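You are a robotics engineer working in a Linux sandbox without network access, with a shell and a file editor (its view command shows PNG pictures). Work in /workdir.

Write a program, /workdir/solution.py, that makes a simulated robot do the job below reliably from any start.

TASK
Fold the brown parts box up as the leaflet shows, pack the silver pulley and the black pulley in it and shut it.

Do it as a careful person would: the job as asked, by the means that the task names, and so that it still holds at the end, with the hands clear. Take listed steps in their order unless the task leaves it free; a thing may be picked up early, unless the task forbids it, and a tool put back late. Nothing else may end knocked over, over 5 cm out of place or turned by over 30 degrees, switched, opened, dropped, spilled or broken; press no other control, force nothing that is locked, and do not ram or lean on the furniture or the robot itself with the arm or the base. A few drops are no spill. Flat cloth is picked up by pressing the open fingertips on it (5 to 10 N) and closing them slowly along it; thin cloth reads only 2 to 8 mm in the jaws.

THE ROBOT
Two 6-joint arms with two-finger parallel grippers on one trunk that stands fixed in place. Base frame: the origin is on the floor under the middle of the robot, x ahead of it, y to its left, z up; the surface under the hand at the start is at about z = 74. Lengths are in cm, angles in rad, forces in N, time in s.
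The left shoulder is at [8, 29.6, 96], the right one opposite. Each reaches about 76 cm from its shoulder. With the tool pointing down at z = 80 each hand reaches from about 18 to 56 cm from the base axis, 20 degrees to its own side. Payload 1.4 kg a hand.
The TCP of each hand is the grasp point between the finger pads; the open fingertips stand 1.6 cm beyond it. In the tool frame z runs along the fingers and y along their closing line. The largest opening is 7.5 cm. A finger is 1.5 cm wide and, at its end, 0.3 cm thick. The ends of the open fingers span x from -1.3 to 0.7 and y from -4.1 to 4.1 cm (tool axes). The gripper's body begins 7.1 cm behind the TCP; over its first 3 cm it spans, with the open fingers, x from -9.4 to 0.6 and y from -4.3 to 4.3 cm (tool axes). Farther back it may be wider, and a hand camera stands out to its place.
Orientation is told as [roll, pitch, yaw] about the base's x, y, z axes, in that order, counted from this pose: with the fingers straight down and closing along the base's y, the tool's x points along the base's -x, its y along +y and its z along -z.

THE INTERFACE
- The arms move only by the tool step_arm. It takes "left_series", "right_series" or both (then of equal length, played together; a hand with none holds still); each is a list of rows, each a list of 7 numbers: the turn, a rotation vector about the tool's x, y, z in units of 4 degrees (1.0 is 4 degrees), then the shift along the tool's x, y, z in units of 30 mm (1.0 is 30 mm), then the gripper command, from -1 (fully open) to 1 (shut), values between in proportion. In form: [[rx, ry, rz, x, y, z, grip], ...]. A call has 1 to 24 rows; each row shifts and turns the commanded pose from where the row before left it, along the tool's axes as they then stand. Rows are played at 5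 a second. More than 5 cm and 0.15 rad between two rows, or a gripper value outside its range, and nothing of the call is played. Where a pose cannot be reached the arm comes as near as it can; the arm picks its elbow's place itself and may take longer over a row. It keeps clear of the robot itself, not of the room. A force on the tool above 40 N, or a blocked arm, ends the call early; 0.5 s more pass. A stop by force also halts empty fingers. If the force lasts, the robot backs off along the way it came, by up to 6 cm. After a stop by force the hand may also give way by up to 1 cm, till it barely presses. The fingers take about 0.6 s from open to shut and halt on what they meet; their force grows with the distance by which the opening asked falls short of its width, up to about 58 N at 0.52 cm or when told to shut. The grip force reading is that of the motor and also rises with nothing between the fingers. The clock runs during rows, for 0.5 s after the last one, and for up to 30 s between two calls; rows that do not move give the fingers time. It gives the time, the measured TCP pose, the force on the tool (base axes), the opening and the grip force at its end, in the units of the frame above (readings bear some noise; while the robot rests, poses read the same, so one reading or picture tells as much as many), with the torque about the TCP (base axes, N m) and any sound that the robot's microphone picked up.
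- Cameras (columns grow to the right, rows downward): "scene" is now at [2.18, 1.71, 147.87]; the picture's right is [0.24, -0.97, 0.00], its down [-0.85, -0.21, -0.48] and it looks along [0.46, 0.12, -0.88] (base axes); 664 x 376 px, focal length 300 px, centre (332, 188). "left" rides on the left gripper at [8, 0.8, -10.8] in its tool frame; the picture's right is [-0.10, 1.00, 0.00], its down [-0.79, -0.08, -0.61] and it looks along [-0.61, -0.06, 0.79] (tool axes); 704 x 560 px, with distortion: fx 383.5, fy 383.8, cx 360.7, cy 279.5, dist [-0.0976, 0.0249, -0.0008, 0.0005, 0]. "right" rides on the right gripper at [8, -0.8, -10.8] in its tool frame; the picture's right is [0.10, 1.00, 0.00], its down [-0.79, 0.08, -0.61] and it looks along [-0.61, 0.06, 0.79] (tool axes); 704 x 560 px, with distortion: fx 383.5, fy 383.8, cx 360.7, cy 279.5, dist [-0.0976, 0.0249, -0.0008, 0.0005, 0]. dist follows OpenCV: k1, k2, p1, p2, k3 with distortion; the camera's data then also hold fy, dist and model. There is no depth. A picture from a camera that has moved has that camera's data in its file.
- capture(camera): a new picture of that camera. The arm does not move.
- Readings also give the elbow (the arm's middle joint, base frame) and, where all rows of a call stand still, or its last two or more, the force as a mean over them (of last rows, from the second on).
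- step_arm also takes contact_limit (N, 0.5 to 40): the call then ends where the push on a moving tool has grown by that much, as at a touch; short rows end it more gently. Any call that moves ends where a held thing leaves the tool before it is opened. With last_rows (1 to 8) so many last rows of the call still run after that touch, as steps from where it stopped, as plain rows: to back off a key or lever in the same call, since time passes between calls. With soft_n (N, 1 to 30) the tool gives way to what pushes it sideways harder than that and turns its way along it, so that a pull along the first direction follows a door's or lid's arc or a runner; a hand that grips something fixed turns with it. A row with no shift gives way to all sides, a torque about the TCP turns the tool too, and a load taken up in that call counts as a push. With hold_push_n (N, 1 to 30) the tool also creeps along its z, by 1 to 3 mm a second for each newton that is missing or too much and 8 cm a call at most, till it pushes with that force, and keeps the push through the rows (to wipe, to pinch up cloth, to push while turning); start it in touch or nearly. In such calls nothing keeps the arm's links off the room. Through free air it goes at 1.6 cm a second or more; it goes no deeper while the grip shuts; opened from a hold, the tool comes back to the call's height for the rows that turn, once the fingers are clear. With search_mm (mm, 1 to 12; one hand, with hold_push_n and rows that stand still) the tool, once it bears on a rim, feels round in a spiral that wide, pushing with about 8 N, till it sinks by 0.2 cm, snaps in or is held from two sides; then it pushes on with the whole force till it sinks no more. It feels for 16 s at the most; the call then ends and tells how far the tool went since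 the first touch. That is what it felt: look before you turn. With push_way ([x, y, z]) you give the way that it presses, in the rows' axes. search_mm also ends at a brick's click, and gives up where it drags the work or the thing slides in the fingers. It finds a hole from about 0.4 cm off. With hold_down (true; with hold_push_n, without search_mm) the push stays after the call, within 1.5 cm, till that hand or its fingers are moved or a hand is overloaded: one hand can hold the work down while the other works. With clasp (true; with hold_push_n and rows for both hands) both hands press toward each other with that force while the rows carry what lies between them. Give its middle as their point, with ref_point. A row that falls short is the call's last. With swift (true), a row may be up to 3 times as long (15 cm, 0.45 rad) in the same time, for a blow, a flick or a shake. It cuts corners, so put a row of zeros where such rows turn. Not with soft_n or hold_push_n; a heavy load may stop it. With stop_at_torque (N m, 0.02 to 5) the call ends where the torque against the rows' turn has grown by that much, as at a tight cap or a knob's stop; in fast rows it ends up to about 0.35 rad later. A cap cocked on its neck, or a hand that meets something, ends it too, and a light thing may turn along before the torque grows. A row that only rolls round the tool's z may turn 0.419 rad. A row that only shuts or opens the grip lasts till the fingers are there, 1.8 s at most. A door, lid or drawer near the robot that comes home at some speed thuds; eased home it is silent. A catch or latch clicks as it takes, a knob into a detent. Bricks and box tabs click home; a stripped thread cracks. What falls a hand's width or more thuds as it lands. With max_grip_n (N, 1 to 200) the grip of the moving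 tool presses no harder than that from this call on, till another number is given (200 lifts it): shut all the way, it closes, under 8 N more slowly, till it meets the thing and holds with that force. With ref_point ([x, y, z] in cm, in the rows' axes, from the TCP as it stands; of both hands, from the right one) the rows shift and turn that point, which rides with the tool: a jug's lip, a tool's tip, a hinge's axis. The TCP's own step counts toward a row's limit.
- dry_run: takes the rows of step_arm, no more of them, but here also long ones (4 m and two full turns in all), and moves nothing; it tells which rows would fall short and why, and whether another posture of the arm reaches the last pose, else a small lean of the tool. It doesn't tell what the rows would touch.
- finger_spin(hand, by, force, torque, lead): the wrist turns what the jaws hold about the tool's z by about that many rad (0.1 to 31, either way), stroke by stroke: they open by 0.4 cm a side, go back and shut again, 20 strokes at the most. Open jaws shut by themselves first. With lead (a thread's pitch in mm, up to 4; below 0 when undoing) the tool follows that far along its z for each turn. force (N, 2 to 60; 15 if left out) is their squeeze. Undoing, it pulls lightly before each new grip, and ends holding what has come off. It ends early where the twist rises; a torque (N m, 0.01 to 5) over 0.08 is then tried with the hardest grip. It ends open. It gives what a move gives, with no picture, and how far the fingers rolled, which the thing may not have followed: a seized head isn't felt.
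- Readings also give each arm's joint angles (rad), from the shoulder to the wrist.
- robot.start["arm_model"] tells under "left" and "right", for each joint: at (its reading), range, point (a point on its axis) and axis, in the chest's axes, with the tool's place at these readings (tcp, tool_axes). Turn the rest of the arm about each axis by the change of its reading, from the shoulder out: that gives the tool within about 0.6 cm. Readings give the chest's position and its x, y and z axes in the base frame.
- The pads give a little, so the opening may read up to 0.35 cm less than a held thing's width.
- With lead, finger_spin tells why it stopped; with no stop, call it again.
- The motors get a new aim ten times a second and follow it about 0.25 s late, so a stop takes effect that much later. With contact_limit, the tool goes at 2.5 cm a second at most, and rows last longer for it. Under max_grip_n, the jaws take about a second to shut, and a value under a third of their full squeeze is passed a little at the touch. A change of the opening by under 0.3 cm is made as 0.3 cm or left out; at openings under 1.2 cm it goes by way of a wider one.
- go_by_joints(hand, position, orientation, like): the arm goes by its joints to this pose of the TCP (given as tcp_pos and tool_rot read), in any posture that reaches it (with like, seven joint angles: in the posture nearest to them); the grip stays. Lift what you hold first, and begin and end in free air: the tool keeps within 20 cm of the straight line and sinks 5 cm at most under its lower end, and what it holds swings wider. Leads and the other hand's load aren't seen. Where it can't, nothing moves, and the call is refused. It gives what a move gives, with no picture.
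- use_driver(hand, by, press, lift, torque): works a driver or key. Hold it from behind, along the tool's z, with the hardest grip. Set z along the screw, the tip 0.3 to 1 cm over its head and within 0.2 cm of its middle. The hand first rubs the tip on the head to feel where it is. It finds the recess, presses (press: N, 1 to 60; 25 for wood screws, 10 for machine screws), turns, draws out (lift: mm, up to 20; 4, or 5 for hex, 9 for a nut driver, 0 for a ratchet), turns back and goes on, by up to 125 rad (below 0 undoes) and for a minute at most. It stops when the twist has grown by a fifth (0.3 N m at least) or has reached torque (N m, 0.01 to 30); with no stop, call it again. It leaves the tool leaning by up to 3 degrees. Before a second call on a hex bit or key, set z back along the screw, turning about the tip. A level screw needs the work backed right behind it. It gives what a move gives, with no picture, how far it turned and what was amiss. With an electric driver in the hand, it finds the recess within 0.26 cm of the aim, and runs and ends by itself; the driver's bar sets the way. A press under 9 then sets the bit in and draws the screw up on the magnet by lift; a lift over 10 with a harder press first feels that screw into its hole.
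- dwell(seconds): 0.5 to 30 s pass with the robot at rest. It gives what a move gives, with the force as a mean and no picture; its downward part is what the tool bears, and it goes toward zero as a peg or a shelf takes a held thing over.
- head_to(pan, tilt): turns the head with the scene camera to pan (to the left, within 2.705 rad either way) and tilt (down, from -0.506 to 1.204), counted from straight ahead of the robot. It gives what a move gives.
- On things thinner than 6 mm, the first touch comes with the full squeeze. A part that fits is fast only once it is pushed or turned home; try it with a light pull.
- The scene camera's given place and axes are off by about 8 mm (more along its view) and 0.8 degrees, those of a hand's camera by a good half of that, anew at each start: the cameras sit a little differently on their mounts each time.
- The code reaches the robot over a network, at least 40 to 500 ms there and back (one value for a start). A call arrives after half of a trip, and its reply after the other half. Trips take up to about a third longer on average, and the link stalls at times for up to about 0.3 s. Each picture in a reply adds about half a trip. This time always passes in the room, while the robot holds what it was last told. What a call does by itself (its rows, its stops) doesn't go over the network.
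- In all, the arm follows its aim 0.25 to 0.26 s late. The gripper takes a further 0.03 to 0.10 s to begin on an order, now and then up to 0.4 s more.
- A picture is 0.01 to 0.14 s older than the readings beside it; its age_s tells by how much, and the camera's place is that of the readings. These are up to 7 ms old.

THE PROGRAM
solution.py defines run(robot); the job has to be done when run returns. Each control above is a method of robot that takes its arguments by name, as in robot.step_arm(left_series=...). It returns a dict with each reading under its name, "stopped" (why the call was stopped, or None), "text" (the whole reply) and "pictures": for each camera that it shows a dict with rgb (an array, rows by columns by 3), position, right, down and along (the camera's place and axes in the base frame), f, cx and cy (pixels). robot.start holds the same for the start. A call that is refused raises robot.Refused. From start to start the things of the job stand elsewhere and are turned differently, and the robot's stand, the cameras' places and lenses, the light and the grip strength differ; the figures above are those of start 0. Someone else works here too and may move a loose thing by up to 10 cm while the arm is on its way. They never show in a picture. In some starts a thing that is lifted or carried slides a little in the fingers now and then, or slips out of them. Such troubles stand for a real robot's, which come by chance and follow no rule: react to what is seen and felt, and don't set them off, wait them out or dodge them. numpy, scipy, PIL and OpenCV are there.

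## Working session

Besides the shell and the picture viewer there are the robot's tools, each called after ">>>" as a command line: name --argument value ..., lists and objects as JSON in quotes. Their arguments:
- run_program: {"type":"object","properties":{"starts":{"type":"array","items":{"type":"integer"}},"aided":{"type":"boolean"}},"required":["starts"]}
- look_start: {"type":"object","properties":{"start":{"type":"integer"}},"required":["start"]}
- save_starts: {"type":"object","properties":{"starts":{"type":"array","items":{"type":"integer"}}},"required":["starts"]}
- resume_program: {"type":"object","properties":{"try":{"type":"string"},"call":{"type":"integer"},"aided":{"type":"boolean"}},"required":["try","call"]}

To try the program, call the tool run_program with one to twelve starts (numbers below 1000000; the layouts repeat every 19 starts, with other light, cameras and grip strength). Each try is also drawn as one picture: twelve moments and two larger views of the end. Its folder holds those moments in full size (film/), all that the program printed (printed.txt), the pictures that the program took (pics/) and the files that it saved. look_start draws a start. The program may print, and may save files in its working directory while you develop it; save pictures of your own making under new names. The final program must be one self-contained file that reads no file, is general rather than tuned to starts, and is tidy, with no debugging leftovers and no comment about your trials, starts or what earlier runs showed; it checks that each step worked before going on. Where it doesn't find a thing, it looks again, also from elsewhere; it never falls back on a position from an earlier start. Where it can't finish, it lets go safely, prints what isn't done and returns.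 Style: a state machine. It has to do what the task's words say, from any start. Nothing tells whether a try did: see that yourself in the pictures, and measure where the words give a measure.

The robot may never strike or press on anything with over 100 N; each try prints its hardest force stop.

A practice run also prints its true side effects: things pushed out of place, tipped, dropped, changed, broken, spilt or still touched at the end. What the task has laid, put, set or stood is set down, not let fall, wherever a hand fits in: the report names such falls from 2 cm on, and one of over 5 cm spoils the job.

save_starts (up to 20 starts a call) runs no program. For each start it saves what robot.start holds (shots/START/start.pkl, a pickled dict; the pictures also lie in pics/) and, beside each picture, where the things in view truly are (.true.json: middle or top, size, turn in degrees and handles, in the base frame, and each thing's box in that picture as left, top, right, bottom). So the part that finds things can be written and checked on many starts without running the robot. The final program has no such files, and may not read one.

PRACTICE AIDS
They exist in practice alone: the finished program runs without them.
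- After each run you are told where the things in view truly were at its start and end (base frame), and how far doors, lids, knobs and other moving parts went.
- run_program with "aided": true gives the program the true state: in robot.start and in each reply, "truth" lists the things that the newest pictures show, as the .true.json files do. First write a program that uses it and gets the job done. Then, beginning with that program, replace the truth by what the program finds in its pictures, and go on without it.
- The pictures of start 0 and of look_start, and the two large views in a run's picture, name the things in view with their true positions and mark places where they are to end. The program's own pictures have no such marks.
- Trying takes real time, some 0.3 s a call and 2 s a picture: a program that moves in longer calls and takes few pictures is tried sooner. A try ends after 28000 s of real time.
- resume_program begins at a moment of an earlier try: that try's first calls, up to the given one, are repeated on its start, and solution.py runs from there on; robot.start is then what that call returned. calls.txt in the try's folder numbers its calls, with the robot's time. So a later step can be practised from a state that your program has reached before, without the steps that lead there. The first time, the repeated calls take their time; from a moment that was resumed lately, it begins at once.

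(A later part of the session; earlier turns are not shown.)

>>> run_program --starts '[39,19,52,41]' --aided false

```text
start 39: the program ran to its end; ended at 2685 s after 1076 calls; force stops 1, the hardest at 40 N; side effects: none; picture: runs/210_start39/film.png
truly, at the start (base frame, cm): brown parts box middle [31.8, 11.1, 74.1], turned 36.0 degrees; silver pulley middle [39.4, -11.3, 75.3], turned 12.0 degrees; brown parts box inside top [31.7, 11.2, 74.3], turned 36.0 degrees; black pulley middle [25.5, -6.8, 75.3], turned -107.0 degrees; brown parts box right back ear middle [34.9, 25.7, 74.1], turned to 0.0 degrees (shut 90.0, open 0.0); brown parts box right side middle [40.8, 17.6, 74.1], turned to 0.0 degrees (shut 90.0, open 0.0); brown parts box back wall middle [25.8, 19.3, 74.1], turned to -0.0 degrees (shut 90.0, open 0.0); brown parts box right lid wing middle [28.3, 33.2, 74.1], turned to 0.0 degrees (shut 90.0, open 0.0); brown parts box right front ear middle [46.8, 9.2, 74.1], turned to 0.0 degrees (shut 90.0, open 0.0); brown parts box left front ear middle [28.8, -3.7, 74.1], turned to 0.0 degrees (shut 90.0, open 0.0); brown parts box lid middle [20.2, 27.0, 74.1], turned to -0.0 degrees (shut 90.0, open 0.0); leaflet middle [61.3, 19.3, 87.3], turned -91.0 degrees; brown parts box front wall middle [37.7, 2.8, 74.1], turned to -0.0 degrees (shut 90.0, open 0.0); brown parts box wall top middle [39.0, 1.0, 74.1], turned to -0.0 degrees (shut 90.0, open 0.0); brown parts box left side middle [22.8, 4.5, 74.1], turned to 0.0 degrees (shut 90.0, open 0.0); brown parts box left back ear middle [16.9, 12.7, 74.1], turned to 0.0 degrees (shut 90.0, open 0.0)
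truly, at the end (base frame, cm): brown parts box middle [40.8, 2.9, 74.1], turned 0.0 degrees; brown parts box inside top [40.8, 3.1, 74.3], turned 0.0 degrees; brown parts box left back ear middle [34.0, 10.8, 76.0], turned to 89.3 degrees (shut 90.0, open 0.0); brown parts box back wall middle [40.9, 11.2, 76.1], turned to 87.0 degrees (shut 90.0, open 0.0); brown parts box right back ear middle [47.8, 10.8, 76.1], turned to 89.3 degrees (shut 90.0, open 0.0); leaflet middle [63.0, 19.7, 87.3], turned -91.0 degrees; brown parts box wall top middle [40.8, -4.9, 78.1], turned to 83.4 degrees (shut 90.0, open 0.0)
truly, parts that move: brown parts box right back ear turns from 90 (shut) to 0 (open) degrees: 0 at the start, -74.7 to 148.7 on the way, 89.3 at the end; brown parts box right side turns from 90 (shut) to 0 (open) degrees: 0 at the start, 0 to 161.2 on the way, 90.3 at the end; brown parts box back wall turns from 90 (shut) to 0 (open) degrees: -0 at the start, -1 to 90.7 on the way, 87 at the end; brown parts box right lid wing turns from 90 (shut) to 0 (open) degrees: 0 at the start, 0 to 162.6 on the way, 95.3 at the end; brown parts box right front ear turns from 90 (shut) to 0 (open) degrees: 0 at the start, -74.2 to 149.3 on the way, 89.5 at the end; brown parts box left front ear turns from 90 (shut) to 0 (open) degrees: 0 at the start, -9.1 to 150.7 on the way, 89.5 at the end; brown parts box lid turns from 90 (shut) to 0 (open) degrees: -0 at the start, -6.1 to 95.5 on the way, 95.5 at the end; brown parts box front wall turns from 90 (shut) to 0 (open) degrees: -0 at the start, -0.1 to 90.7 on the way, 89.3 at the end
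0 s: survey
  setback: a pulley is not in sight
10 s: survey
  setback: a pulley is not in sight
18 s: survey
25 s: learn the hands
148 s: clear the pulleys away
  setback: the pulley is not in the fingers
206 s: clear the pulleys away
213 s: centre the blank
  box slid to 37.0, 9.4, turned by 15 degrees
  box slid to 37.1, 8.5, turned by 9 degrees
  box slid to 37.3, 8.3, turned by 6 degrees
  box slid to 37.4, 8.1, turned by 4 degrees
457 s: raise the sides
  box slid to 36.2, 8.1, turned by 7 degrees
  right side at 19 degrees
  right side at 41 degrees
  right side at 75 degrees
  right side at 93 degrees
  left side at 14 degrees
  left side at 33 degrees
  left side at 57 degrees
  left side at 75 degrees
  left side at 84 degrees
  left side at 84 degrees
961 s: fold the ears
  box slid to 36.0, 8.4, turned by -2 degrees
  box slid to 35.6, 8.0, turned by -4 degrees
  right front ear at 91 degrees, right side at 87 degrees
  box slid to 35.6, 8.3, turned by 2 degrees
  box slid to 35.6, 8.1, turned by 3 degrees
  right back ear at 92 degrees, right side at 90 degrees
  box slid to 37.6, 7.7, turned by 1 degrees
  left back ear at 92 degrees, left side at 78 degrees
  box slid to 38.4, 2.6, turned by 13 degrees
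  box slid to 38.5, 2.4, turned by 13 degrees
  left front ear at 96 degrees, left side at 84 degrees
1466 s: bend the hem
  wall top at 10 degrees
  wall top at 21 degrees
  wall top at 32 degrees
  wall top at 59 degrees
  wall top at 79 degrees
1714 s: close the front
  front wall at 8 degrees
  front wall at 21 degrees
1881 s: fold the flap and wings
  flap at 22 degrees
  flap at 53 degrees
  right wing at 26 degrees
  right wing at 46 degrees
  right wing at 86 degrees
  box slid to 37.1, 6.6, turned by 4 degrees
  box slid to 37.0, 7.5, turned by 2 degrees
  left wing at 24 degrees
  left wing at 51 degrees
  left wing at 93 degrees
2434 s: raise the back wall
  box slid to 40.5, 3.0, turned by 2 degrees
  setback: the move was cut short (stopped in row 1 (right hand): the force on the tool passed its limit at 40 N (the readings are from after the stop); the commanded pose is now the measured one)
2508 s: raise the back wall
2526 s: pack the pulleys
2607 s: shut the lid
  the pressed lid stands -0.8 cm over its place
  back wall at 89 degrees, lid at 94 degrees
the pulleys are packed and the box is shut

start 19: the program ran to its end; ended at 2668 s after 1100 calls; force stops 1, the hardest at 41 N; side effects: none; picture: runs/210_start19/film.png
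truly, at the start (base frame, cm): brown parts box middle [35.1, 22.4, 74.1], turned 32.0 degrees; silver pulley middle [33.2, -6.5, 75.3], turned 21.0 degrees; brown parts box inside top [35.0, 22.6, 74.3], turned 32.0 degrees; black pulley middle [49.2, -12.2, 75.3], turned -178.0 degrees; brown parts box back wall middle [29.7, 31.0, 74.1], turned to -0.0 degrees (shut 90.0, open 0.0); brown parts box left back ear middle [20.4, 25.2, 74.1], turned to 0.0 degrees (shut 90.0, open 0.0); brown parts box left side middle [25.6, 16.6, 74.1], turned to 0.0 degrees (shut 90.0, open 0.0); brown parts box lid middle [24.7, 39.2, 74.1], turned to 0.0 degrees (shut 90.0, open 0.0); brown parts box right back ear middle [39.2, 36.8, 74.1], turned to 0.0 degrees (shut 90.0, open 0.0); brown parts box left lid wing middle [15.9, 34.1, 74.1], turned to 0.0 degrees (shut 90.0, open 0.0); brown parts box right side middle [44.5, 28.3, 74.1], turned to 0.0 degrees (shut 90.0, open 0.0); brown parts box front wall middle [40.4, 13.8, 74.1], turned to -0.0 degrees (shut 90.0, open 0.0); brown parts box right lid wing middle [33.2, 44.8, 74.1], turned to 0.0 degrees (shut 90.0, open 0.0); brown parts box left front ear middle [31.0, 7.9, 74.1], turned to 0.0 degrees (shut 90.0, open 0.0); brown parts box wall top middle [41.6, 11.9, 74.1], turned to 0.0 degrees (shut 90.0, open 0.0); brown parts box inner wall middle [42.8, 10.0, 74.1], turned to 0.0 degrees (shut 90.0, open 0.0)
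truly, at the end (base frame, cm): brown parts box middle [39.9, 0.7, 74.1], turned -2.0 degrees; brown parts box inside top [39.9, 0.9, 74.3], turned -2.0 degrees; brown parts box left back ear middle [33.3, 8.8, 76.1], turned to 89.3 degrees (shut 90.0, open 0.0); brown parts box wall top middle [39.7, -7.2, 78.1], turned to 86.9 degrees (shut 90.0, open 0.0); brown parts box back wall middle [40.2, 9.0, 76.1], turned to 87.0 degrees (shut 90.0, open 0.0); brown parts box inner wall middle [39.7, -6.8, 76.2], turned to 92.2 degrees (shut 90.0, open 0.0); brown parts box lid flap middle [39.7, -6.3, 75.9], turned to 83.8 degrees (shut 90.0, open 0.0)
truly, parts that move: brown parts box back wall turns from 90 (shut) to 0 (open) degrees: -0 at the start, -0.8 to 90.7 on the way, 87 at the end; brown parts box left back ear turns from 90 (shut) to 0 (open) degrees: 0 at the start, -18.9 to 148.3 on the way, 89.3 at the end; brown parts box left side turns from 90 (shut) to 0 (open) degrees: 0 at the start, 0 to 144.2 on the way, 89.5 at the end; brown parts box lid turns from 90 (shut) to 0 (open) degrees: 0 at the start, -6.2 to 95.5 on the way, 95.5 at the end; brown parts box right back ear turns from 90 (shut) to 0 (open) degrees: 0 at the start, -32 to 150.8 on the way, 89.3 at the end; brown parts box left lid wing turns from 90 (shut) to 0 (open) degrees: 0 at the start, 0 to 159.7 on the way, 94.6 at the end; brown parts box right side turns from 90 (shut) to 0 (open) degrees: 0 at the start, -0.1 to 148.9 on the way, 90.2 at the end; brown parts box front wall turns from 90 (shut) to 0 (open) degrees: -0 at the start, -0.1 to 91.8 on the way, 89.2 at the end
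0 s: survey
6 s: learn the hands
115 s: clear the pulleys away
184 s: centre the blank
  box slid to 37.7, 15.9, turned by 18 degrees
  box slid to 39.7, 9.5, turned by 6 degrees
  box slid to 39.8, 8.4, turned by 4 degrees
389 s: raise the sides
  right side at 19 degrees
  right side at 43 degrees
  right side at 76 degrees
  right side at 89 degrees
  left side at 16 degrees
  left side at 39 degrees
  left side at 73 degrees
  left side at 87 degrees
799 s: fold the ears
  right front ear at 98 degrees, right side at 77 degrees
  right back ear at 88 degrees, right side at 87 degrees
  box slid to 39.2, 8.1, turned by 2 degrees
  left back ear at 92 degrees, left side at 83 degrees
  box slid to 40.6, 2.6, turned by 12 degrees
  left front ear at 98 degrees, left side at 86 degrees
1132 s: bend the hem
  wall top at 9 degrees
  wall top at 10 degrees
  wall top at 20 degrees
  wall top at 33 degrees
  wall top at 59 degrees
  wall top at 76 degrees
  wall top at 88 degrees
1473 s: close the front
  front wall at 16 degrees
  front wall at 36 degrees
  setback: the hem does not go over the ears
1613 s: close the front
  setback: the hem does not go over the ears
1680 s: close the front
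  setback: the hem does not go over the ears
1746 s: close the front
  setback: the move was cut short (stopped in row 4 (right hand): the force on the tool passed its limit at 41 N (the readings are from after the stop); the commanded pose is now the measured one)
1812 s: close the front
1896 s: fold the flap and wings
  flap at 21 degrees
  flap at 48 degrees
  flap at 57 degrees
  right wing at 28 degrees
  right wing at 51 degrees
  right wing at 90 degrees
  left wing at 17 degrees
  left wing at 51 degrees
  left wing at 91 degrees
2415 s: raise the back wall
  box slid to 40.2, 3.0, turned by 1 degrees
  back wall at 27 degrees, lid at -1 degrees
2512 s: pack the pulleys
2591 s: shut the lid
  the pressed lid stands -0.7 cm over its place
  back wall at 89 degrees, lid at 91 degrees
the pulleys are packed and the box is shut

start 52: the program ran to its end; ended at 3809 s after 1472 calls; force stops 0; side effects: none; picture: runs/210_start52/film.png
truly, at the start (base frame, cm): brown parts box middle [40.2, 14.4, 74.1], turned 39.0 degrees; silver pulley middle [57.5, -13.5, 75.3], turned 140.0 degrees; brown parts box inside top [40.1, 14.5, 74.3], turned 39.0 degrees; black pulley middle [45.1, -6.3, 75.3], turned -148.0 degrees; brown parts box left back ear middle [25.2, 15.1, 74.1], turned to 0.0 degrees (shut 90.0, open 0.0); brown parts box left side middle [31.6, 7.3, 74.1], turned to 0.0 degrees (shut 90.0, open 0.0); brown parts box back wall middle [33.7, 22.2, 74.1], turned to -0.0 degrees (shut 90.0, open 0.0); brown parts box left lid wing middle [19.6, 23.3, 74.1], turned to 0.0 degrees (shut 90.0, open 0.0); brown parts box left front ear middle [38.1, -0.6, 74.1], turned to 0.0 degrees (shut 90.0, open 0.0); brown parts box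 lid middle [27.6, 29.6, 74.1], turned to -0.0 degrees (shut 90.0, open 0.0); brown parts box front wall middle [46.6, 6.5, 74.1], turned to -0.0 degrees (shut 90.0, open 0.0); brown parts box wall top middle [48.1, 4.8, 74.1], turned to -0.0 degrees (shut 90.0, open 0.0); brown parts box right back ear middle [42.3, 29.2, 74.1], turned to 0.0 degrees (shut 90.0, open 0.0); brown parts box right side middle [48.8, 21.4, 74.1], turned to 0.0 degrees (shut 90.0, open 0.0); brown parts box inner wall middle [49.5, 3.0, 74.1], turned to 0.0 degrees (shut 90.0, open 0.0); brown parts box right lid wing middle [35.3, 36.3, 74.1], turned to 0.0 degrees (shut 90.0, open 0.0)
truly, at the end (base frame, cm): brown parts box middle [42.8, -35.5, 74.1], turned 28.0 degrees; silver pulley middle [37.2, -33.7, 75.6], turned -170.0 degrees; brown parts box inside top [42.7, -35.3, 74.3], turned 28.0 degrees; black pulley middle [45.0, -32.7, 75.6], turned -92.0 degrees; brown parts box lid flap middle [38.6, -27.6, 92.6], turned to 77.0 degrees (shut 90.0, open 0.0); brown parts box left lid wing middle [30.8, -31.5, 84.9], turned to 89.4 degrees (shut 90.0, open 0.0); brown parts box lid middle [37.8, -26.1, 84.7], turned to 44.3 degrees (shut 90.0, open 0.0); brown parts box left side middle [34.7, -39.7, 76.1], turned to 91.9 degrees (shut 90.0, open 0.0); brown parts box left back ear middle [33.0, -31.7, 76.0], turned to 87.8 degrees (shut 90.0, open 0.0); brown parts box wall top middle [46.4, -42.4, 78.0], turned to 95.0 degrees (shut 90.0, open 0.0); brown parts box right lid wing middle [46.4, -23.2, 84.9], turned to 80.1 degrees (shut 90.0, open 0.0); brown parts box inner wall middle [46.2, -42.1, 76.1], turned to 83.9 degrees (shut 90.0, open 0.0); brown parts box front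 wall middle [46.6, -42.7, 76.1], turned to 89.3 degrees (shut 90.0, open 0.0); brown parts box back wall middle [38.3, -27.1, 75.6], turned to 47.3 degrees (shut 90.0, open 0.0); brown parts box right back ear middle [45.2, -25.3, 76.0], turned to 88.9 degrees (shut 90.0, open 0.0); brown parts box right front ear middle [52.3, -39.3, 76.0], turned to 89.5 degrees (shut 90.0, open 0.0)
truly, parts that move: brown parts box left back ear turns from 90 (shut) to 0 (open) degrees: 0 at the start, -28.5 to 146.6 on the way, 87.8 at the end; brown parts box left side turns from 90 (shut) to 0 (open) degrees: 0 at the start, 0 to 148.1 on the way, 91.9 at the end; brown parts box back wall turns from 90 (shut) to 0 (open) degrees: -0 at the start, -1.3 to 90.8 on the way, 47.3 at the end; brown parts box left lid wing turns from 90 (shut) to 0 (open) degrees: 0 at the start, 0 to 153.8 on the way, 89.4 at the end; brown parts box left front ear turns from 90 (shut) to 0 (open) degrees: 0 at the start, -27.9 to 146.2 on the way, 89.5 at the end; brown parts box lid turns from 90 (shut) to 0 (open) degrees: -0 at the start, -0.7 to 93.3 on the way, 44.3 at the end; brown parts box front wall turns from 90 (shut) to 0 (open) degrees: -0 at the start, -0.1 to 90.7 on the way, 89.3 at the end; brown parts box wall top turns from 90 (shut) to 0 (open) degrees: -0 at the start, -0.1 to 158.1 on the way, 95 at the end
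at 75 degrees
  right side at 97 degrees
  left side at 19 degrees
  left side at 46 degrees
  left side at 73 degrees
  left side at 89 degrees
1015 s: fold the ears
  box slid to 38.2, 8.5, turned by -1 degrees
  right front ear at 90 degrees, right side at 86 degrees
  right back ear at 76 degrees, right side at 92 degrees
  right back ear at 92 degrees, right side at 92 degrees
  box slid to 40.6, 7.9, turned by -5 degrees
  left back ear at 89 degrees, left side at 81 degrees
  box slid to 43.1, 7.5, turned by -2 degrees
  left front ear at 95 degrees, left side at 89 degrees
1473 s: bend the hem
  wall top at -0 degrees
  wall top at -0 degrees
  wall top at -0 degrees
  box slid to 39.4, 8.4, turned by -3 degrees
  wall top at 11 degrees
  wall top at 23 degrees
  wall top at 35 degrees
  wall top at 60 degrees
  wall top at 74 degrees
  wall top at 93 degrees
2011 s: close the front
  front wall at 21 degrees
2132 s: fold the flap and wings
  flap at 23 degrees
  flap at 50 degrees
  right wing at 28 degrees
  right wing at 42 degrees
  right wing at 81 degrees
  right wing at 95 degrees
  left wing at 24 degrees
  left wing at 49 degrees
  left wing at 93 degrees
2754 s: raise the back wall
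  box slid to 40.2, 3.4, turned by -1 degrees
  back wall at 31 degrees, lid at 0 degrees
2854 s: pack the pulleys
  setback: the pulley has moved
2913 s: pack the pulleys
2967 s: shut the lid
  box slid to 39.2, 2.7, turned by -1 degrees
  box slid to 39.2, 2.7, turned by -1 degrees
  the pressed lid stands 1.2 cm over its place
  the pressed lid stands 1.4 cm over its place
  the pressed lid stands 1.8 cm over its place
  back wall at 10 degrees, lid at 90 degrees
  the pressed lid stands 0.8 cm over its place
  the pressed lid stands 1.3 cm over its place
  the pressed lid stands 2.1 cm over its place
  back wall at 16 degrees, lid at 87 degrees
  the pressed lid stands -0.2 cm over its place
  back wall at 18 degrees, lid at 88 degrees
  setback: the lid does not stay shut
3413 s: shut the lid
  the pressed lid stands -3.3 cm over its place
  back wall at 1 degrees, lid at 86 degrees
  the pressed lid stands -1.6 cm over its place
  back wall at 14 degrees, lid at 86 degrees
  the pressed lid stands -2.6 cm over its place
  back wall at 6 degrees, lid at 76 degrees
  setback: the lid does not stay shut
3700 s: shut the lid
  the pressed lid stands -1.6 cm over its place
  back wall at 94 degrees, lid at 88 degrees
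the pulleys are packed and the box is shut

start 41: the program ran to its end; ended at 2681 s after 1110 calls; force stops 0; side effects: none; picture: runs/210_start41/film.png
truly, at the start (base frame, cm): brown parts box middle [46.7, 22.5, 74.1], turned -20.0 degrees; silver pulley middle [47.9, -7.9, 75.3], turned 35.0 degrees; brown parts box inside top [46.8, 22.7, 74.3], turned -20.0 degrees; black pulley middle [49.1, 1.6, 75.3], turned -77.0 degrees; brown parts box left side middle [36.3, 26.4, 74.1], turned to 0.0 degrees (shut 90.0, open 0.0); brown parts box left front ear middle [32.8, 16.8, 74.1], turned to 0.0 degrees (shut 90.0, open 0.0); brown parts box front wall middle [43.2, 13.0, 74.1], turned to -0.0 degrees (shut 90.0, open 0.0); brown parts box left back ear middle [39.8, 35.8, 74.1], turned to 0.0 degrees (shut 90.0, open 0.0); brown parts box wall top middle [42.4, 10.9, 74.1], turned to 0.0 degrees (shut 90.0, open 0.0); brown parts box inner wall middle [41.7, 8.8, 74.1], turned to 0.0 degrees (shut 90.0, open 0.0); brown parts box back wall middle [50.2, 32.0, 74.1], turned to -0.0 degrees (shut 90.0, open 0.0); brown parts box right side middle [57.2, 18.7, 74.1], turned to 0.0 degrees (shut 90.0, open 0.0); brown parts box left lid wing middle [44.1, 44.8, 74.1], turned to 0.0 degrees (shut 90.0, open 0.0); brown parts box right front ear middle [53.6, 9.1, 74.1], turned to 0.0 degrees (shut 90.0, open 0.0); brown parts box lid middle [53.6, 41.0, 74.1], turned to 0.0 degrees (shut 90.0, open 0.0); brown parts box right back ear middle [60.6, 28.1, 74.1], turned to 0.0 degrees (shut 90.0, open 0.0)
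truly, at the end (base frame, cm): brown parts box middle [40.1, 8.1, 74.1], turned -2.0 degrees; silver pulley middle [31.1, -26.3, 75.3], turned 36.0 degrees; brown parts box inside top [40.1, 8.2, 74.3], turned -2.0 degrees; black pulley middle [42.5, -25.6, 75.3], turned -107.0 degrees; brown parts box lid flap middle [41.0, 36.9, 74.2], turned to 0.1 degrees (shut 90.0, open 0.0); brown parts box left lid wing middle [30.6, 28.3, 74.2], turned to 0.3 degrees (shut 90.0, open 0.0); brown parts box lid middle [40.7, 27.8, 74.2], turned to -0.5 degrees (shut 90.0, open 0.0); brown parts box left back ear middle [33.1, 16.4, 76.4], turned to 83.1 degrees (shut 90.0, open 0.0); brown parts box right lid wing middle [50.9, 27.7, 74.2], turned to 0.2 degrees (shut 90.0, open 0.0); brown parts box back wall middle [40.4, 18.2, 74.2], turned to 0.6 degrees (shut 90.0, open 0.0); brown parts box right back ear middle [47.2, 15.7, 76.0], turned to 90.1 degrees (shut 90.0, open 0.0); brown parts box left side middle [30.6, 8.4, 76.1], turned to 80.9 degrees (shut 90.0, open 0.0)
truly, parts that move: brown parts box left side turns from 90 (shut) to 0 (open) degrees: 0 at the start, 0 to 135.7 on the way, 80.9 at the end; brown parts box left front ear turns from 90 (shut) to 0 (open) degrees: 0 at the start, -2.9 to 150.4 on the way, 98 at the end; brown parts box front wall turns from 90 (shut) to 0 (open) degrees: -0 at the start, -0.1 to 92 on the way, 36.8 at the end; brown parts box left back ear turns from 90 (shut) to 0 (open) degrees: 0 at the start, -2.9 to 141.2 on the way, 83.1 at the end; brown parts box wall top turns from 90 (shut) to 0 (open) degrees: 0 at the start, 0 to 157.8 on the way, 87.7 at the end; brown parts box inner wall turns from 90 (shut) to 0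 (open) degrees: 0 at the start, -1.8 to 20.4 on the way, 5.6 at the end; brown parts box back wall turns from 90 (shut) to 0 (open) degrees: -0 at the start, -0.9 to 16.6 on the way, 0.6 at the end; brown parts box right side turns from 90 (shut) to 0 (open) degrees: 0 at the start, 0 to 161 on the way, 91.2 at the end
0 s: survey
7 s: learn the hands
133 s: clear the pulleys away
208 s: centre the blank
  box slid to 40.2, 10.0, turned by -14 degrees
  box slid to 39.9, 8.5, turned by -6 degrees
  box slid to 39.8, 8.4, turned by -4 degrees
423 s: raise the sides
  right side at 22 degrees
  right side at 47 degrees
  right side at 75 degrees
  right side at 94 degrees
  left side at 9 degrees
  left side at 36 degrees
  left side at 68 degrees
  left side at 80 degrees
  left side at 80 degrees
  left side at 81 degrees
921 s: fold the ears
  right front ear at 92 degrees, right side at 85 degrees
  right back ear at 94 degrees, right side at 90 degrees
  left back ear at 85 degrees, left side at 78 degrees
  box slid to 42.1, 7.4, turned by 2 degrees
  box slid to 43.1, 7.9, turned by 5 degrees
  left front ear at 96 degrees, left side at 82 degrees
1246 s: bend the hem
  box slid to 40.9, 8.2, turned by 3 degrees
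  wall top at -0 degrees
  wall top at -0 degrees
  wall top at -0 degrees
  box slid to 40.6, 8.3, turned by 3 degrees
  wall top at -0 degrees
  wall top at -0 degrees
  wall top at -0 degrees
  wall top at -0 degrees
  setback: the move was cut short (stopped in row 3 (left hand): the arm was blocked (hand on something outside); the commanded pose is now the measured one)
1726 s: bend the hem
  wall top at 5 degrees
  wall top at 15 degrees
  wall top at 26 degrees
  wall top at 44 degrees
  wall top at 75 degrees
  wall top at 96 degrees
2042 s: close the front
  front wall at 19 degrees
  front wall at 39 degrees
  setback: the hem does not go over the ears
2184 s: close the front
  setback: the hem does not go over the ears
2247 s: close the front
  setback: the tabs have not clicked home
2350 s: close the front
  setback: the move was cut short (stopped in row 12 (right hand): the arm was blocked (hand on something outside); the commanded pose is now the measured one)
2441 s: close the front
  setback: the tabs have not clicked home
2540 s: close the front
  box slid to 39.5, 10.1, turned by -5 degrees
  box slid to 39.7, 8.6, turned by -2 degrees
  setback: the hem does not go over the ears
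not done: close the front, fold the flap and wings, raise the back wall, pack the pulleys, shut the lid
```

```bash
cd /workdir && ls runs | tail -8 && cat s/h_fold.py
```

```text
209_start20
209_start37
209_start47
209_start54
210_start19
210_start39
210_start41
210_start52
    # ---- folding

    def report(self, *names): print('  ' + ', '.join(f'{name} at {self.angles[name]:.0f} degrees' for name in names))

    def pinch_at(self, name):
        """The pinch that the arms take best, and which is unlike those that have just been tried in vain."""
        fold = FOLDS[name]
        kinds = list(product(SIGN, np.linspace(-fold.slack, fold.slack, 5), (0, 1), (-24, -12, -3, 4, 12, 22)))

        def penalty(hand, along, _, pitch):
            # A little under 0, the fingers stand on the corners of their pads.
            return 0.008 * abs(pitch + 3) + 0.02 * (pitch > 0) + sum(0.02 * (kind[0] == hand) * ((kind[1] == along) + (kind[3] == pitch)) for kind in self.tried)
        avoid = Shape(self.angles).rims(without=[name])
        self.tried.append(kinds[self.pick([(kind[0], Pinch(fold, *kind).keys(self.angles[name] < 9), penalty(*kind)) for kind in kinds], 'the ' + name, avoid, 0.09)])
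        pinch = Pinch(fold, *self.tried[-1])
        self.note('pinch', name, pinch.hand, pinch.point, math.degrees(math.asin(pinch.R[2, 0])))
        self.rig.park(OTHER[pinch.hand])
        return pinch

    def hover(self, hand, way, height=10, close_look=True):
        planned = self.box
        self.approach(hand, way, height)
        self.sense(hand if close_look else None)
        if apart(self.box, planned) > 2.5:
            raise Setback('the box has moved')

    def inspect(self, name):
        """Look along a panel from above, and find the angles of its crease and of those that it carries anew."""
        options = [(hand, [Pinch(FOLDS[name], hand, 0, flip, pitch).way(0, 6, lift=8)], 0.002 * abs(pitch)) for hand in SIGN for flip in (0, 1) for pitch in (-24, -12, 0, 12, 22)]
        hand, ways, _ = options[self.pick(options, 'the ' + name, self.obstacles(), 0)]
        self.rig.park(OTHER[hand])
        self.approach(hand, ways[0])
        self.sense(hand, [(crease, -50 if crease in EARS else -1, 112) for crease in NAMES if CARRIES[NAMES.index(name), NAMES.index(crease)]])

    def reach_out(self, name):
        """How far beyond its crease a panel reaches, with what it carries."""
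        shape, fold = Shape(self.angles), FOLDS[name]
        carried = CARRIES[NAMES.index(name)][RIM_PANEL] & ~np.isin(RIM_PANEL, [NAMES.index(ear) for ear in EARS]) & (np.abs(RIM[:, 1] + 16.7) > 0.15)
        return float(((shape.points()[carried, :2] - fold.point) @ fold.outward).max())

    def land(self, pinch, name, roll, wide, press):
        """Come down astride the panel and stand the inner finger on the card."""
        aside = pinch.out * np.clip(pinch.inset + self.reach_out(name) + 0.8 - wide, 0, 1.5)
        above = [pinch.way(-2.3, wide, lift=lift) for lift in (7, 1)]
        self.hover(pinch.hand, shifted(above[0], aside))
        self.steer(pinch.hand, [shifted(above[1], aside), pinch.way(-2.3, wide, lift=0.6, rows=2)], (1, 1, 0), 3, max_grip_n=200)
        self.move(pinch.hand, [pinch.way(-2.3, wide, 0, 2), pinch.way(roll, wide, press, 4)])

    def leave_pinch(self, pinch, name, roll, width, press, also=()):
        wide = min(OPEN, max(6.3, width + 1))
        self.move(pinch.hand, [pinch.way(roll, width + 0.3, press, jaws=min(OPEN, width + 1)), pinch.way(roll, wide, press * 0.8, 2),
                               pinch.way(roll, wide, 0, 5), pinch.way(roll * 0.8, wide, lift=3.5), pinch.way(0, wide, lift=7)], max_grip_n=200)
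        self.sense(pinch.hand, [(name, -1, 112), *also])

    def bite(self, name):
        """Take a flat panel by its cut edge and roll the hand, far enough for the panel to stay off the mat."""
        pinch, sprung = self.pinch_at(name), False
        hand, arm, length = pinch.hand, self.arms[pinch.hand], pinch.fold.length
        span, aside = min(7.4, length + 3.9), pinch.out * max(0, self.reach_out(name) - length - 0.2)
        pinch.inset = span - length - 0.9
        self.hover(hand, shifted(pinch.way(0, span, lift=7), aside))
        for gap in (0.9, 1.2, 0.6, 1.5, 0.8):
            pinch.inset, pinch.level = span - length - gap, pinch.level + 1.5 if sprung else 4
            self.steer(hand, [shifted(pinch.standing(0, span, lift=1.5), aside), pinch.standing(0, span, lift=1, rows=2)], tries=2, max_grip_n=200)
            self.move(hand, [pinch.standing(0, span, rows=3), pinch.standing(0, span, 24, rows=4)])
            arm.trim = arm.trim + Z * np.clip((arm.actual()[0] - arm.goal[0])[2], -0.6, 0.6)
            roll, held = 0, False
            if sprung or self.feel_edge(pinch, span, length + pinch.inset - 1.1):
                roll, held = self.pry(pinch, span - gap if sprung else arm.opening)
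            self.note('held', name, gap, float(pinch.level), roll)
            width = min(OPEN, arm.opening + 1.2)
            self.move(hand, [pinch.standing(roll, width, 12, rows=4), pinch.standing(roll, width, rows=4), pinch.standing(roll * 0.8, width, lift=2)], max_grip_n=200)
            if roll >= 21 and held:
                break
            sprung = roll >= 11
        self.move(hand, [pinch.way(0, span, lift=7)])
        self.sense(hand, [(name, -1, 50)])

    def feel_edge(self, pinch, span, narrow):
        """Lower the outer finger little by little till the closing jaws meet the edge. Then stand it on the mat,
        and roll back till the inner finger bears again. Tells whether the jaws hold the edge."""
        hand, arm = pinch.hand, self.arms[pinch.hand]
        for pinch.level in np.arange(1, -7, -1.3):
            self.move(hand, [pinch.standing(0, width, 24, rows=rows) for width, rows in ((span, 2), (narrow, 3), (narrow, 2))], max_grip_n=12)
            if arm.squeeze > 8 and arm.opening > narrow + 0.3:
                break
        else:
            return False
        width, caught = arm.opening, pinch.level
        self.box = Frame(self.box.R, self.box.out(pinch.out * ((self.box.into(arm.actual()[0]) - self.prying(pinch, 0, width, None, 0, 0).tip) @ pinch.out)))
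        self.move(hand, [self.prying(pinch, 0, width, width + 0.35, 27, 0)], max_grip_n=200)
        for i, pinch.level in enumerate(np.arange(min(caught - 4, -6), caught, 0.8)):
            narrow = width - 0.5 - 0.15 * min(i, 4)
            self.move(hand, [self.prying(pinch, 0, width, jaws, 29, 5) for jaws in (width + 0.35, narrow, narrow)], max_grip_n=22)
            self.note('catch', float(pinch.level), width, arm.opening, arm.squeeze)
            if arm.squeeze > 6:
                break
        return True

    def prying(self, pinch, roll, width, jaws, press, draw):
        """The inner finger pressed on the card and the edge on the outer fingertip, drawn inward as hard as the wrist bears."""
        arm, width = self.arms[pinch.hand], width + 0.1
        pinch.inset = width * cosd(roll) - math.sqrt(pinch.fold.length ** 2 - (width * sind(roll)) ** 2)
        ways = [pinch.standing(roll, width, press, pull, 3, jaws) for pull in range(draw, -1, -1)]
        return next((way for way in ways if np.abs(arm.give(arm.q, self.box.R @ way.push, self.box.R @ way.at))[3:].max() < 0.85 * MOST_GIVE[3]), ways[-1])

    def pry(self, pinch, width):
        """Roll the squeezing hand step by step, with pauses in which the crease sets. Tells how far the edge came along."""
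        hand, arm, squeeze, reached = pinch.hand, self.arms[pinch.hand], 27, 0
        jaws = min(arm.width, width)
        for roll in (1, 2, 4.5, 8, 11, 14, 17.5, 21, 24, 27) + (30, 33) * (pinch.fold.length > 4.2):
            before, jaws = min(width, arm.opening), jaws if min(width, arm.opening) > jaws + 0.45 else min(width, arm.opening) - 0.7
            squeeze = min(squeeze, np.interp(roll, (8, 14), (27, 13)))
            self.move(hand, [self.prying(pinch, roll, before, jaws, 29, 8 if roll < 20 else 4)], max_grip_n=float(squeeze))
            self.note('pry', roll, arm.opening - pinch.fold.length, arm.squeeze, arm.force[2], true_text(self.r))
            if roll > 2 and arm.squeeze < 3:
                return reached, False
            if roll > 1 and arm.opening < before - 0.25:
                squeeze = min(squeeze, max(arm.squeeze + 3, 16))
            reached = roll
            if roll >= 21 and arm.opening < pinch.fold.length + 0.8:
                break
            if roll == 11:
                self.rig.wait(5)
        self.rig.wait(8)
        return reached, True

    def lift(self, name, angle):
        """Bend up a panel that is too low to slide along a finger. Its edge sticks to the outer pad, and the jaws close
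        faster than it comes, so that the slipping inner finger keeps up the squeeze."""
        pinch, now, press = self.pinch_at(name), self.angles[name], 25
        hand, arm, reach, (out, height) = pinch.hand, self.arms[pinch.hand], self.reach_out(name), pinch.edge(now)
        pinch.inset = 6.9 - reach
        self.land(pinch, name, -1, OPEN, press)
        for roll in (-1, 3):
            self.move(hand, [pinch.way(roll, min(arm.opening, pinch.inset + out), press, rows, pinch.inset + out - 2) for rows in (4, 2)], max_grip_n=11)
        height, arm.width, ways = height + 0.25, arm.opening, []
        now, inset = pinch.holding(roll, arm.opening + 0.2, height), pinch.inset
        self.note('holding', now, pinch.inset, height)
        for share in np.linspace(0.08, 1, 12):
            pinch.inset = max(0.3, inset - 1.2 * share)
            roll, width = pinch.touching(now + share * (angle - now), height)
            ways.append(pinch.way(min(roll, ROLL), width - 0.2, press))
        self.move(hand, ways, max_grip_n=30)
        self.rig.wait(12)
        self.note('held', name, self.arms[hand].opening, self.arms[hand].squeeze)
        self.leave_pinch(pinch, name, min(roll, ROLL), width, press)

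    def bend(self, name, angle):
        """Bend a steep panel over to that angle and hold it there, so that the crease sets."""
        pinch, now, press = self.pinch_at(name), min(self.angles[name], 88), 25
        hand, reach, height = pinch.hand, max(self.reach_out(name), 0.3), pinch.edge(now)[1] - 0.4
        pinch.inset = np.clip(6.9 - reach, 0.9, 5.3)
        self.land(pinch, name, 3, min(OPEN, pinch.inset + reach + 1), press)
        short = pinch.fingertip_short()
        bears = pinch.fold.load and short < 1 and angle > 140
        steps = pinch.course(now, height, min(angle, 140) if bears or short >= 1 else angle)
        for stage in np.array_split(steps, 4):
            self.move(hand, [pinch.way(roll, width, press, 2) for roll, width in stage], max_grip_n=200)
        roll, width = steps[-1]
        if bears:
            self.move(hand, [pinch.bearing(140 + share * (angle - 140), short, roll * (1 - 0.8 * share), width + 0.5 * share, -pinch.fold.load * (Z + 0.2 * pinch.out), 3)
                             for share in (0.2, 0.4, 0.6, 0.8, 1, 1)])
        self.rig.wait(15)
        self.note('held', name, self.arms[hand].opening, self.arms[hand].squeeze)
        self.move(hand, [pinch.way(roll, width + 0.3, press, 10 if bears else 1)])
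        ears = [ear for ear in EARS if bears and ear.startswith(name[:4])]
        self.angles.update(dict.fromkeys(ears, -22))
        self.leave_pinch(pinch, name, roll, width, press, [(ear, -50, 5) for ear in ears])

    def crease(self, name, goal, most):
        """Work on a panel till it stays at the goal angle, bending it no farther than `most`."""
        for _ in range(10):
            before = self.angles[name]
            if before >= goal - 2.5 * min(len(self.tried), 3) * (before > 42):
                return self.tried.clear()
            if before < 9:
                self.bite(name)
            elif before < 42:
                self.lift(name, min(most, 85))
            else:
                self.bend(name, most)
            if self.angles[name] > before + 4:
                self.tried.clear()
            self.report(name)
            self.mark(name)
        raise Setback(f'the {name} does not stay up')

    def fold_ear(self, name, goal=150):
        """Sweep an ear round with the shut fingertips and hold it there. Its side wall is leant out before,
        so that the ear clears the floor, and is set upright again once both its ears are in."""
        side, start = name.split()[0] + ' side', min(self.angles[name], 60) - (25 if self.angles[name] < 20 else 35)
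        last = all(self.angles[ear] > 60 for ear in EARS if ear != name and ear.startswith(name[:4]))
        sweeps = [Sweep(name, hand, R, follow) for hand in SIGN for R, _ in upright_tools((0, 14, 25)) for follow in (0, 0.3, 0.6)]
        options = [(s.hand, [s.way(start, lift=6)] + [s.way(a) for a in (start, 20, 80, goal)], s.penalty()) for s in sweeps]
        i, (holder, hold) = self.pick_with_holder(options, [(x, y) for x in (-4, 4) for y in (-12, -4, 4, 14, 22)], 'the ' + name)
        sweep, hand, way = sweeps[i], sweeps[i].hand, sweeps[i].way
        self.note('ear', hand, holder, hold.tip, sweep.R[:, 2], sweep.R[:, 0], sweep.follow, options[i][2])
        self.rig.park(hand)
        self.hold_down(holder, hold, 12)
        self.hover(hand, way(start, lift=6))
        self.steer(hand, [sweep.at_side(120, 1, lift=3.5), sweep.at_side(120, 1, rows=4)], max_grip_n=200)
        self.steer(hand, [sweep.at_side(95, 1, rows=3)])
        self.move(hand, [sweep.at_side(66, 1, 0.7, rows=6), sweep.at_side(66, 1, 0.7, rows=2)])
        self.move(hand, [sweep.at_side(105, 1, rows=3), sweep.at_side(105, 1, lift=3.5), way(start, lift=5)])
        self.steer(hand, [way(start, rows=5)])
        for stage in np.array_split(np.linspace(start, goal, 30), 5):
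            self.steer(hand, [way(a, 0.7) for a in stage], axes=(0.5, 0.5, 0.5))
        self.move(hand, [way(goal, 0.7, rows=2)])
        self.rig.wait(10)
        self.note('held', name)
        self.move(hand, [way(a, height=1.2) for a in np.linspace(goal, 45, 10)] + [way(45, lift=5)])
        if last:
            self.steer(hand, [sweep.at_side(50, -1, lift=4), sweep.at_side(50, -1, rows=4)])
            self.steer(hand, [sweep.at_side(80, -1, rows=4)])
            self.move(hand, [sweep.at_side(98, -1, 2, rows=5), sweep.at_side(98, -1, 2, rows=4)])
            self.move(hand, [sweep.at_side(65, -1, rows=4), sweep.at_side(65, -1, lift=4), way(45, lift=6)])
        self.let_go(holder)
        self.angles[side] = 89 if last else 80
        views = self.sense(hand, [(name, -50, 115), (side, 65, 98)])
        folded = scan_angle(views, self.angles, name, 78, 100)
        # An ear that is seen edge-on hardly shows, so it counts as folded unless the pictures speak against it.
        if self.angles[name] < 60 and support(views, folded) > support(views, self.angles) - 6:
            self.angles = folded
        self.report(name, side)

    def hem(self): return self.angles['wall top'] + self.angles['inner wall']

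    def plan_lock(self):
        """A clamp for the front wall, and how the other hand holds the box down."""
        clamps = [Clamp(hand, yaw, pitch, x) for hand in SIGN for yaw in (0, 180) for pitch in (-30, -20, -10, 0, 12, 24) for x in (-5, -2.5, 0, 2.5, 5)]
        pressing = self.worth(self.rate([(c.hand, [c.way(90, lean, 1, back=-4) for lean in (0, -22)], 0.0) for c in clamps])[0], 0.0)
        options = [(c.hand, [c.before(5), c.way(90, 50, 5), c.way(90, 0, 1)], max(0, COMFORT - worth) + 0.002 * abs(c.x)) for c, worth in zip(clamps, pressing)]
        holds = self.holds([(0, y) for y in (0, 3.5, 11, 15)])
        worth, choice = self.best_pair(options, holds, (), Shape(self.angles).rims())
        return worth, choice and (clamps[choice[0]], holds[choice[1]][1][1])

    def raise_front(self, clamp):
        hand = clamp.hand
        self.hover(hand, clamp.before(5))
        self.steer(hand, [clamp.before(1.5, 4)], max_grip_n=200)
        self.steer(hand, [clamp.before(0, 3)])
        self.move(hand, [clamp.way(25, 50, OPEN, rows=5, height=3)])
        for stage in np.array_split(np.linspace(35, 100, 15), 5):
            self.steer(hand, [clamp.way(a, max(0, 80 - a), OPEN, heading(a + 90) * min(4, (a - 25) / 5)) for a in stage])
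        for leans in ((8, 16, 24), (32, 40, 45)):
            self.steer(hand, [clamp.way(100, lean, OPEN, Y * (6.5 + lean / 16) - Z * 2, 2, height=2.6) for lean in leans], axes=(1, 0.3, 1))
        self.steer(hand, [clamp.on_hem(max(58, self.hem() - 25), Y * 9 - Z, 8)], axes=(1, 0.3, 1))

    def roll_hem(self, clamp):
        """Close the jaws on the front wall and the hem. Its tabs drag on the floor, so the fingers push at its very edge."""
        hand, arm, hem = clamp.hand, self.arms[clamp.hand], self.hem()
        for stage in np.array_split(np.linspace(min(hem, 120), 146, 15), 5):
            self.steer(hand, [clamp.on_hem(a, Y * np.interp(a, (90, 130), (8, 5)) - Z * 3) for a in stage], axes=(1, 0.3, 0.6), max_grip_n=15)
            if arm.opening > arm.width + 1.2:
                raise Setback('the hem does not go over the ears')
        self.move(hand, [clamp.way(90, -3, 3.3, Y * 3 - Z * 6, rows, height=0.2) for rows in (4, 2)], max_grip_n=200)
        for lean, width in ((-3, 2.4), (-3, 1.4), (0, 1), (8, 1), (16, 1)):
            self.move(hand, [clamp.shut(lean, Y * 2 - Z * 5, 0.2, width)])
            if arm.opening < 1:
                break
        else:
            raise Setback('the inner wall does not come up to the ears')
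        self.move(hand, [clamp.way(90, 0, arm.opening + 0.6, Y * 2, 4, height=height) for height in (0.4, 2.1)])

    def press_hem(self, clamp, clicks):
        """Lean the squeezing jaws inward, so that the inner finger draws the hem down, till that many clicks have been heard."""
        for lean, squeeze, press in ((-18, 26, 20), (-22, 34, 25), (-22, 46, 28)):
            if self.rig.clicks >= clicks:
                break
            self.move(clamp.hand, [clamp.shut(0, Y * 2 - Z * press / 2)], max_grip_n=10)
            self.move(clamp.hand, [clamp.shut(0, Y * 2 - Z * press / 2), clamp.shut(lean / 2, Y * 2 - Z * press), clamp.shut(lean, Y * 2 - Z * press)], max_grip_n=squeeze)
        return self.rig.clicks >= clicks

    def lock(self):
        """Stand the front wall up and roll the hem down over the ears, while the other hand holds the box; then press the tabs home."""
        clamp, hold = self.choose(self.plan_lock, 'the front wall', 0.08)
        hand, holder, arm, clicks = clamp.hand, OTHER[clamp.hand], self.arms[clamp.hand], self.rig.clicks
        self.note('clamp', hand, clamp.x, clamp.R[:, 0], hold.tip, hold.R[:, 0])
        self.rig.park(hand)
        self.hold_down(holder, hold, 27)
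        self.raise_front(clamp)
        self.mark('upright')
        self.roll_hem(clamp)
        self.let_go(holder)
        self.rig.park(holder)
        self.mark('clamped')
        locked = self.press_hem(clamp, clicks + 2)
        self.move(hand, [clamp.shut(-10, -Z * 5)._replace(width=arm.opening + 2)], max_grip_n=200)
        self.move(hand, [clamp.way(90, 0, arm.opening + 0.5, rows=3), clamp.way(90, 0, arm.opening + 1, back=7)])
        self.angles.update(dict.fromkeys(('front wall', 'wall top', 'inner wall', 'left front ear', 'right front ear', 'left side', 'right side'), 90))
        if not locked:
            self.angles.update({'front wall': 60, 'wall top': 55, 'inner wall': 65})
            raise Setback('the tabs have not clicked home')
        self.sense(hand)
```

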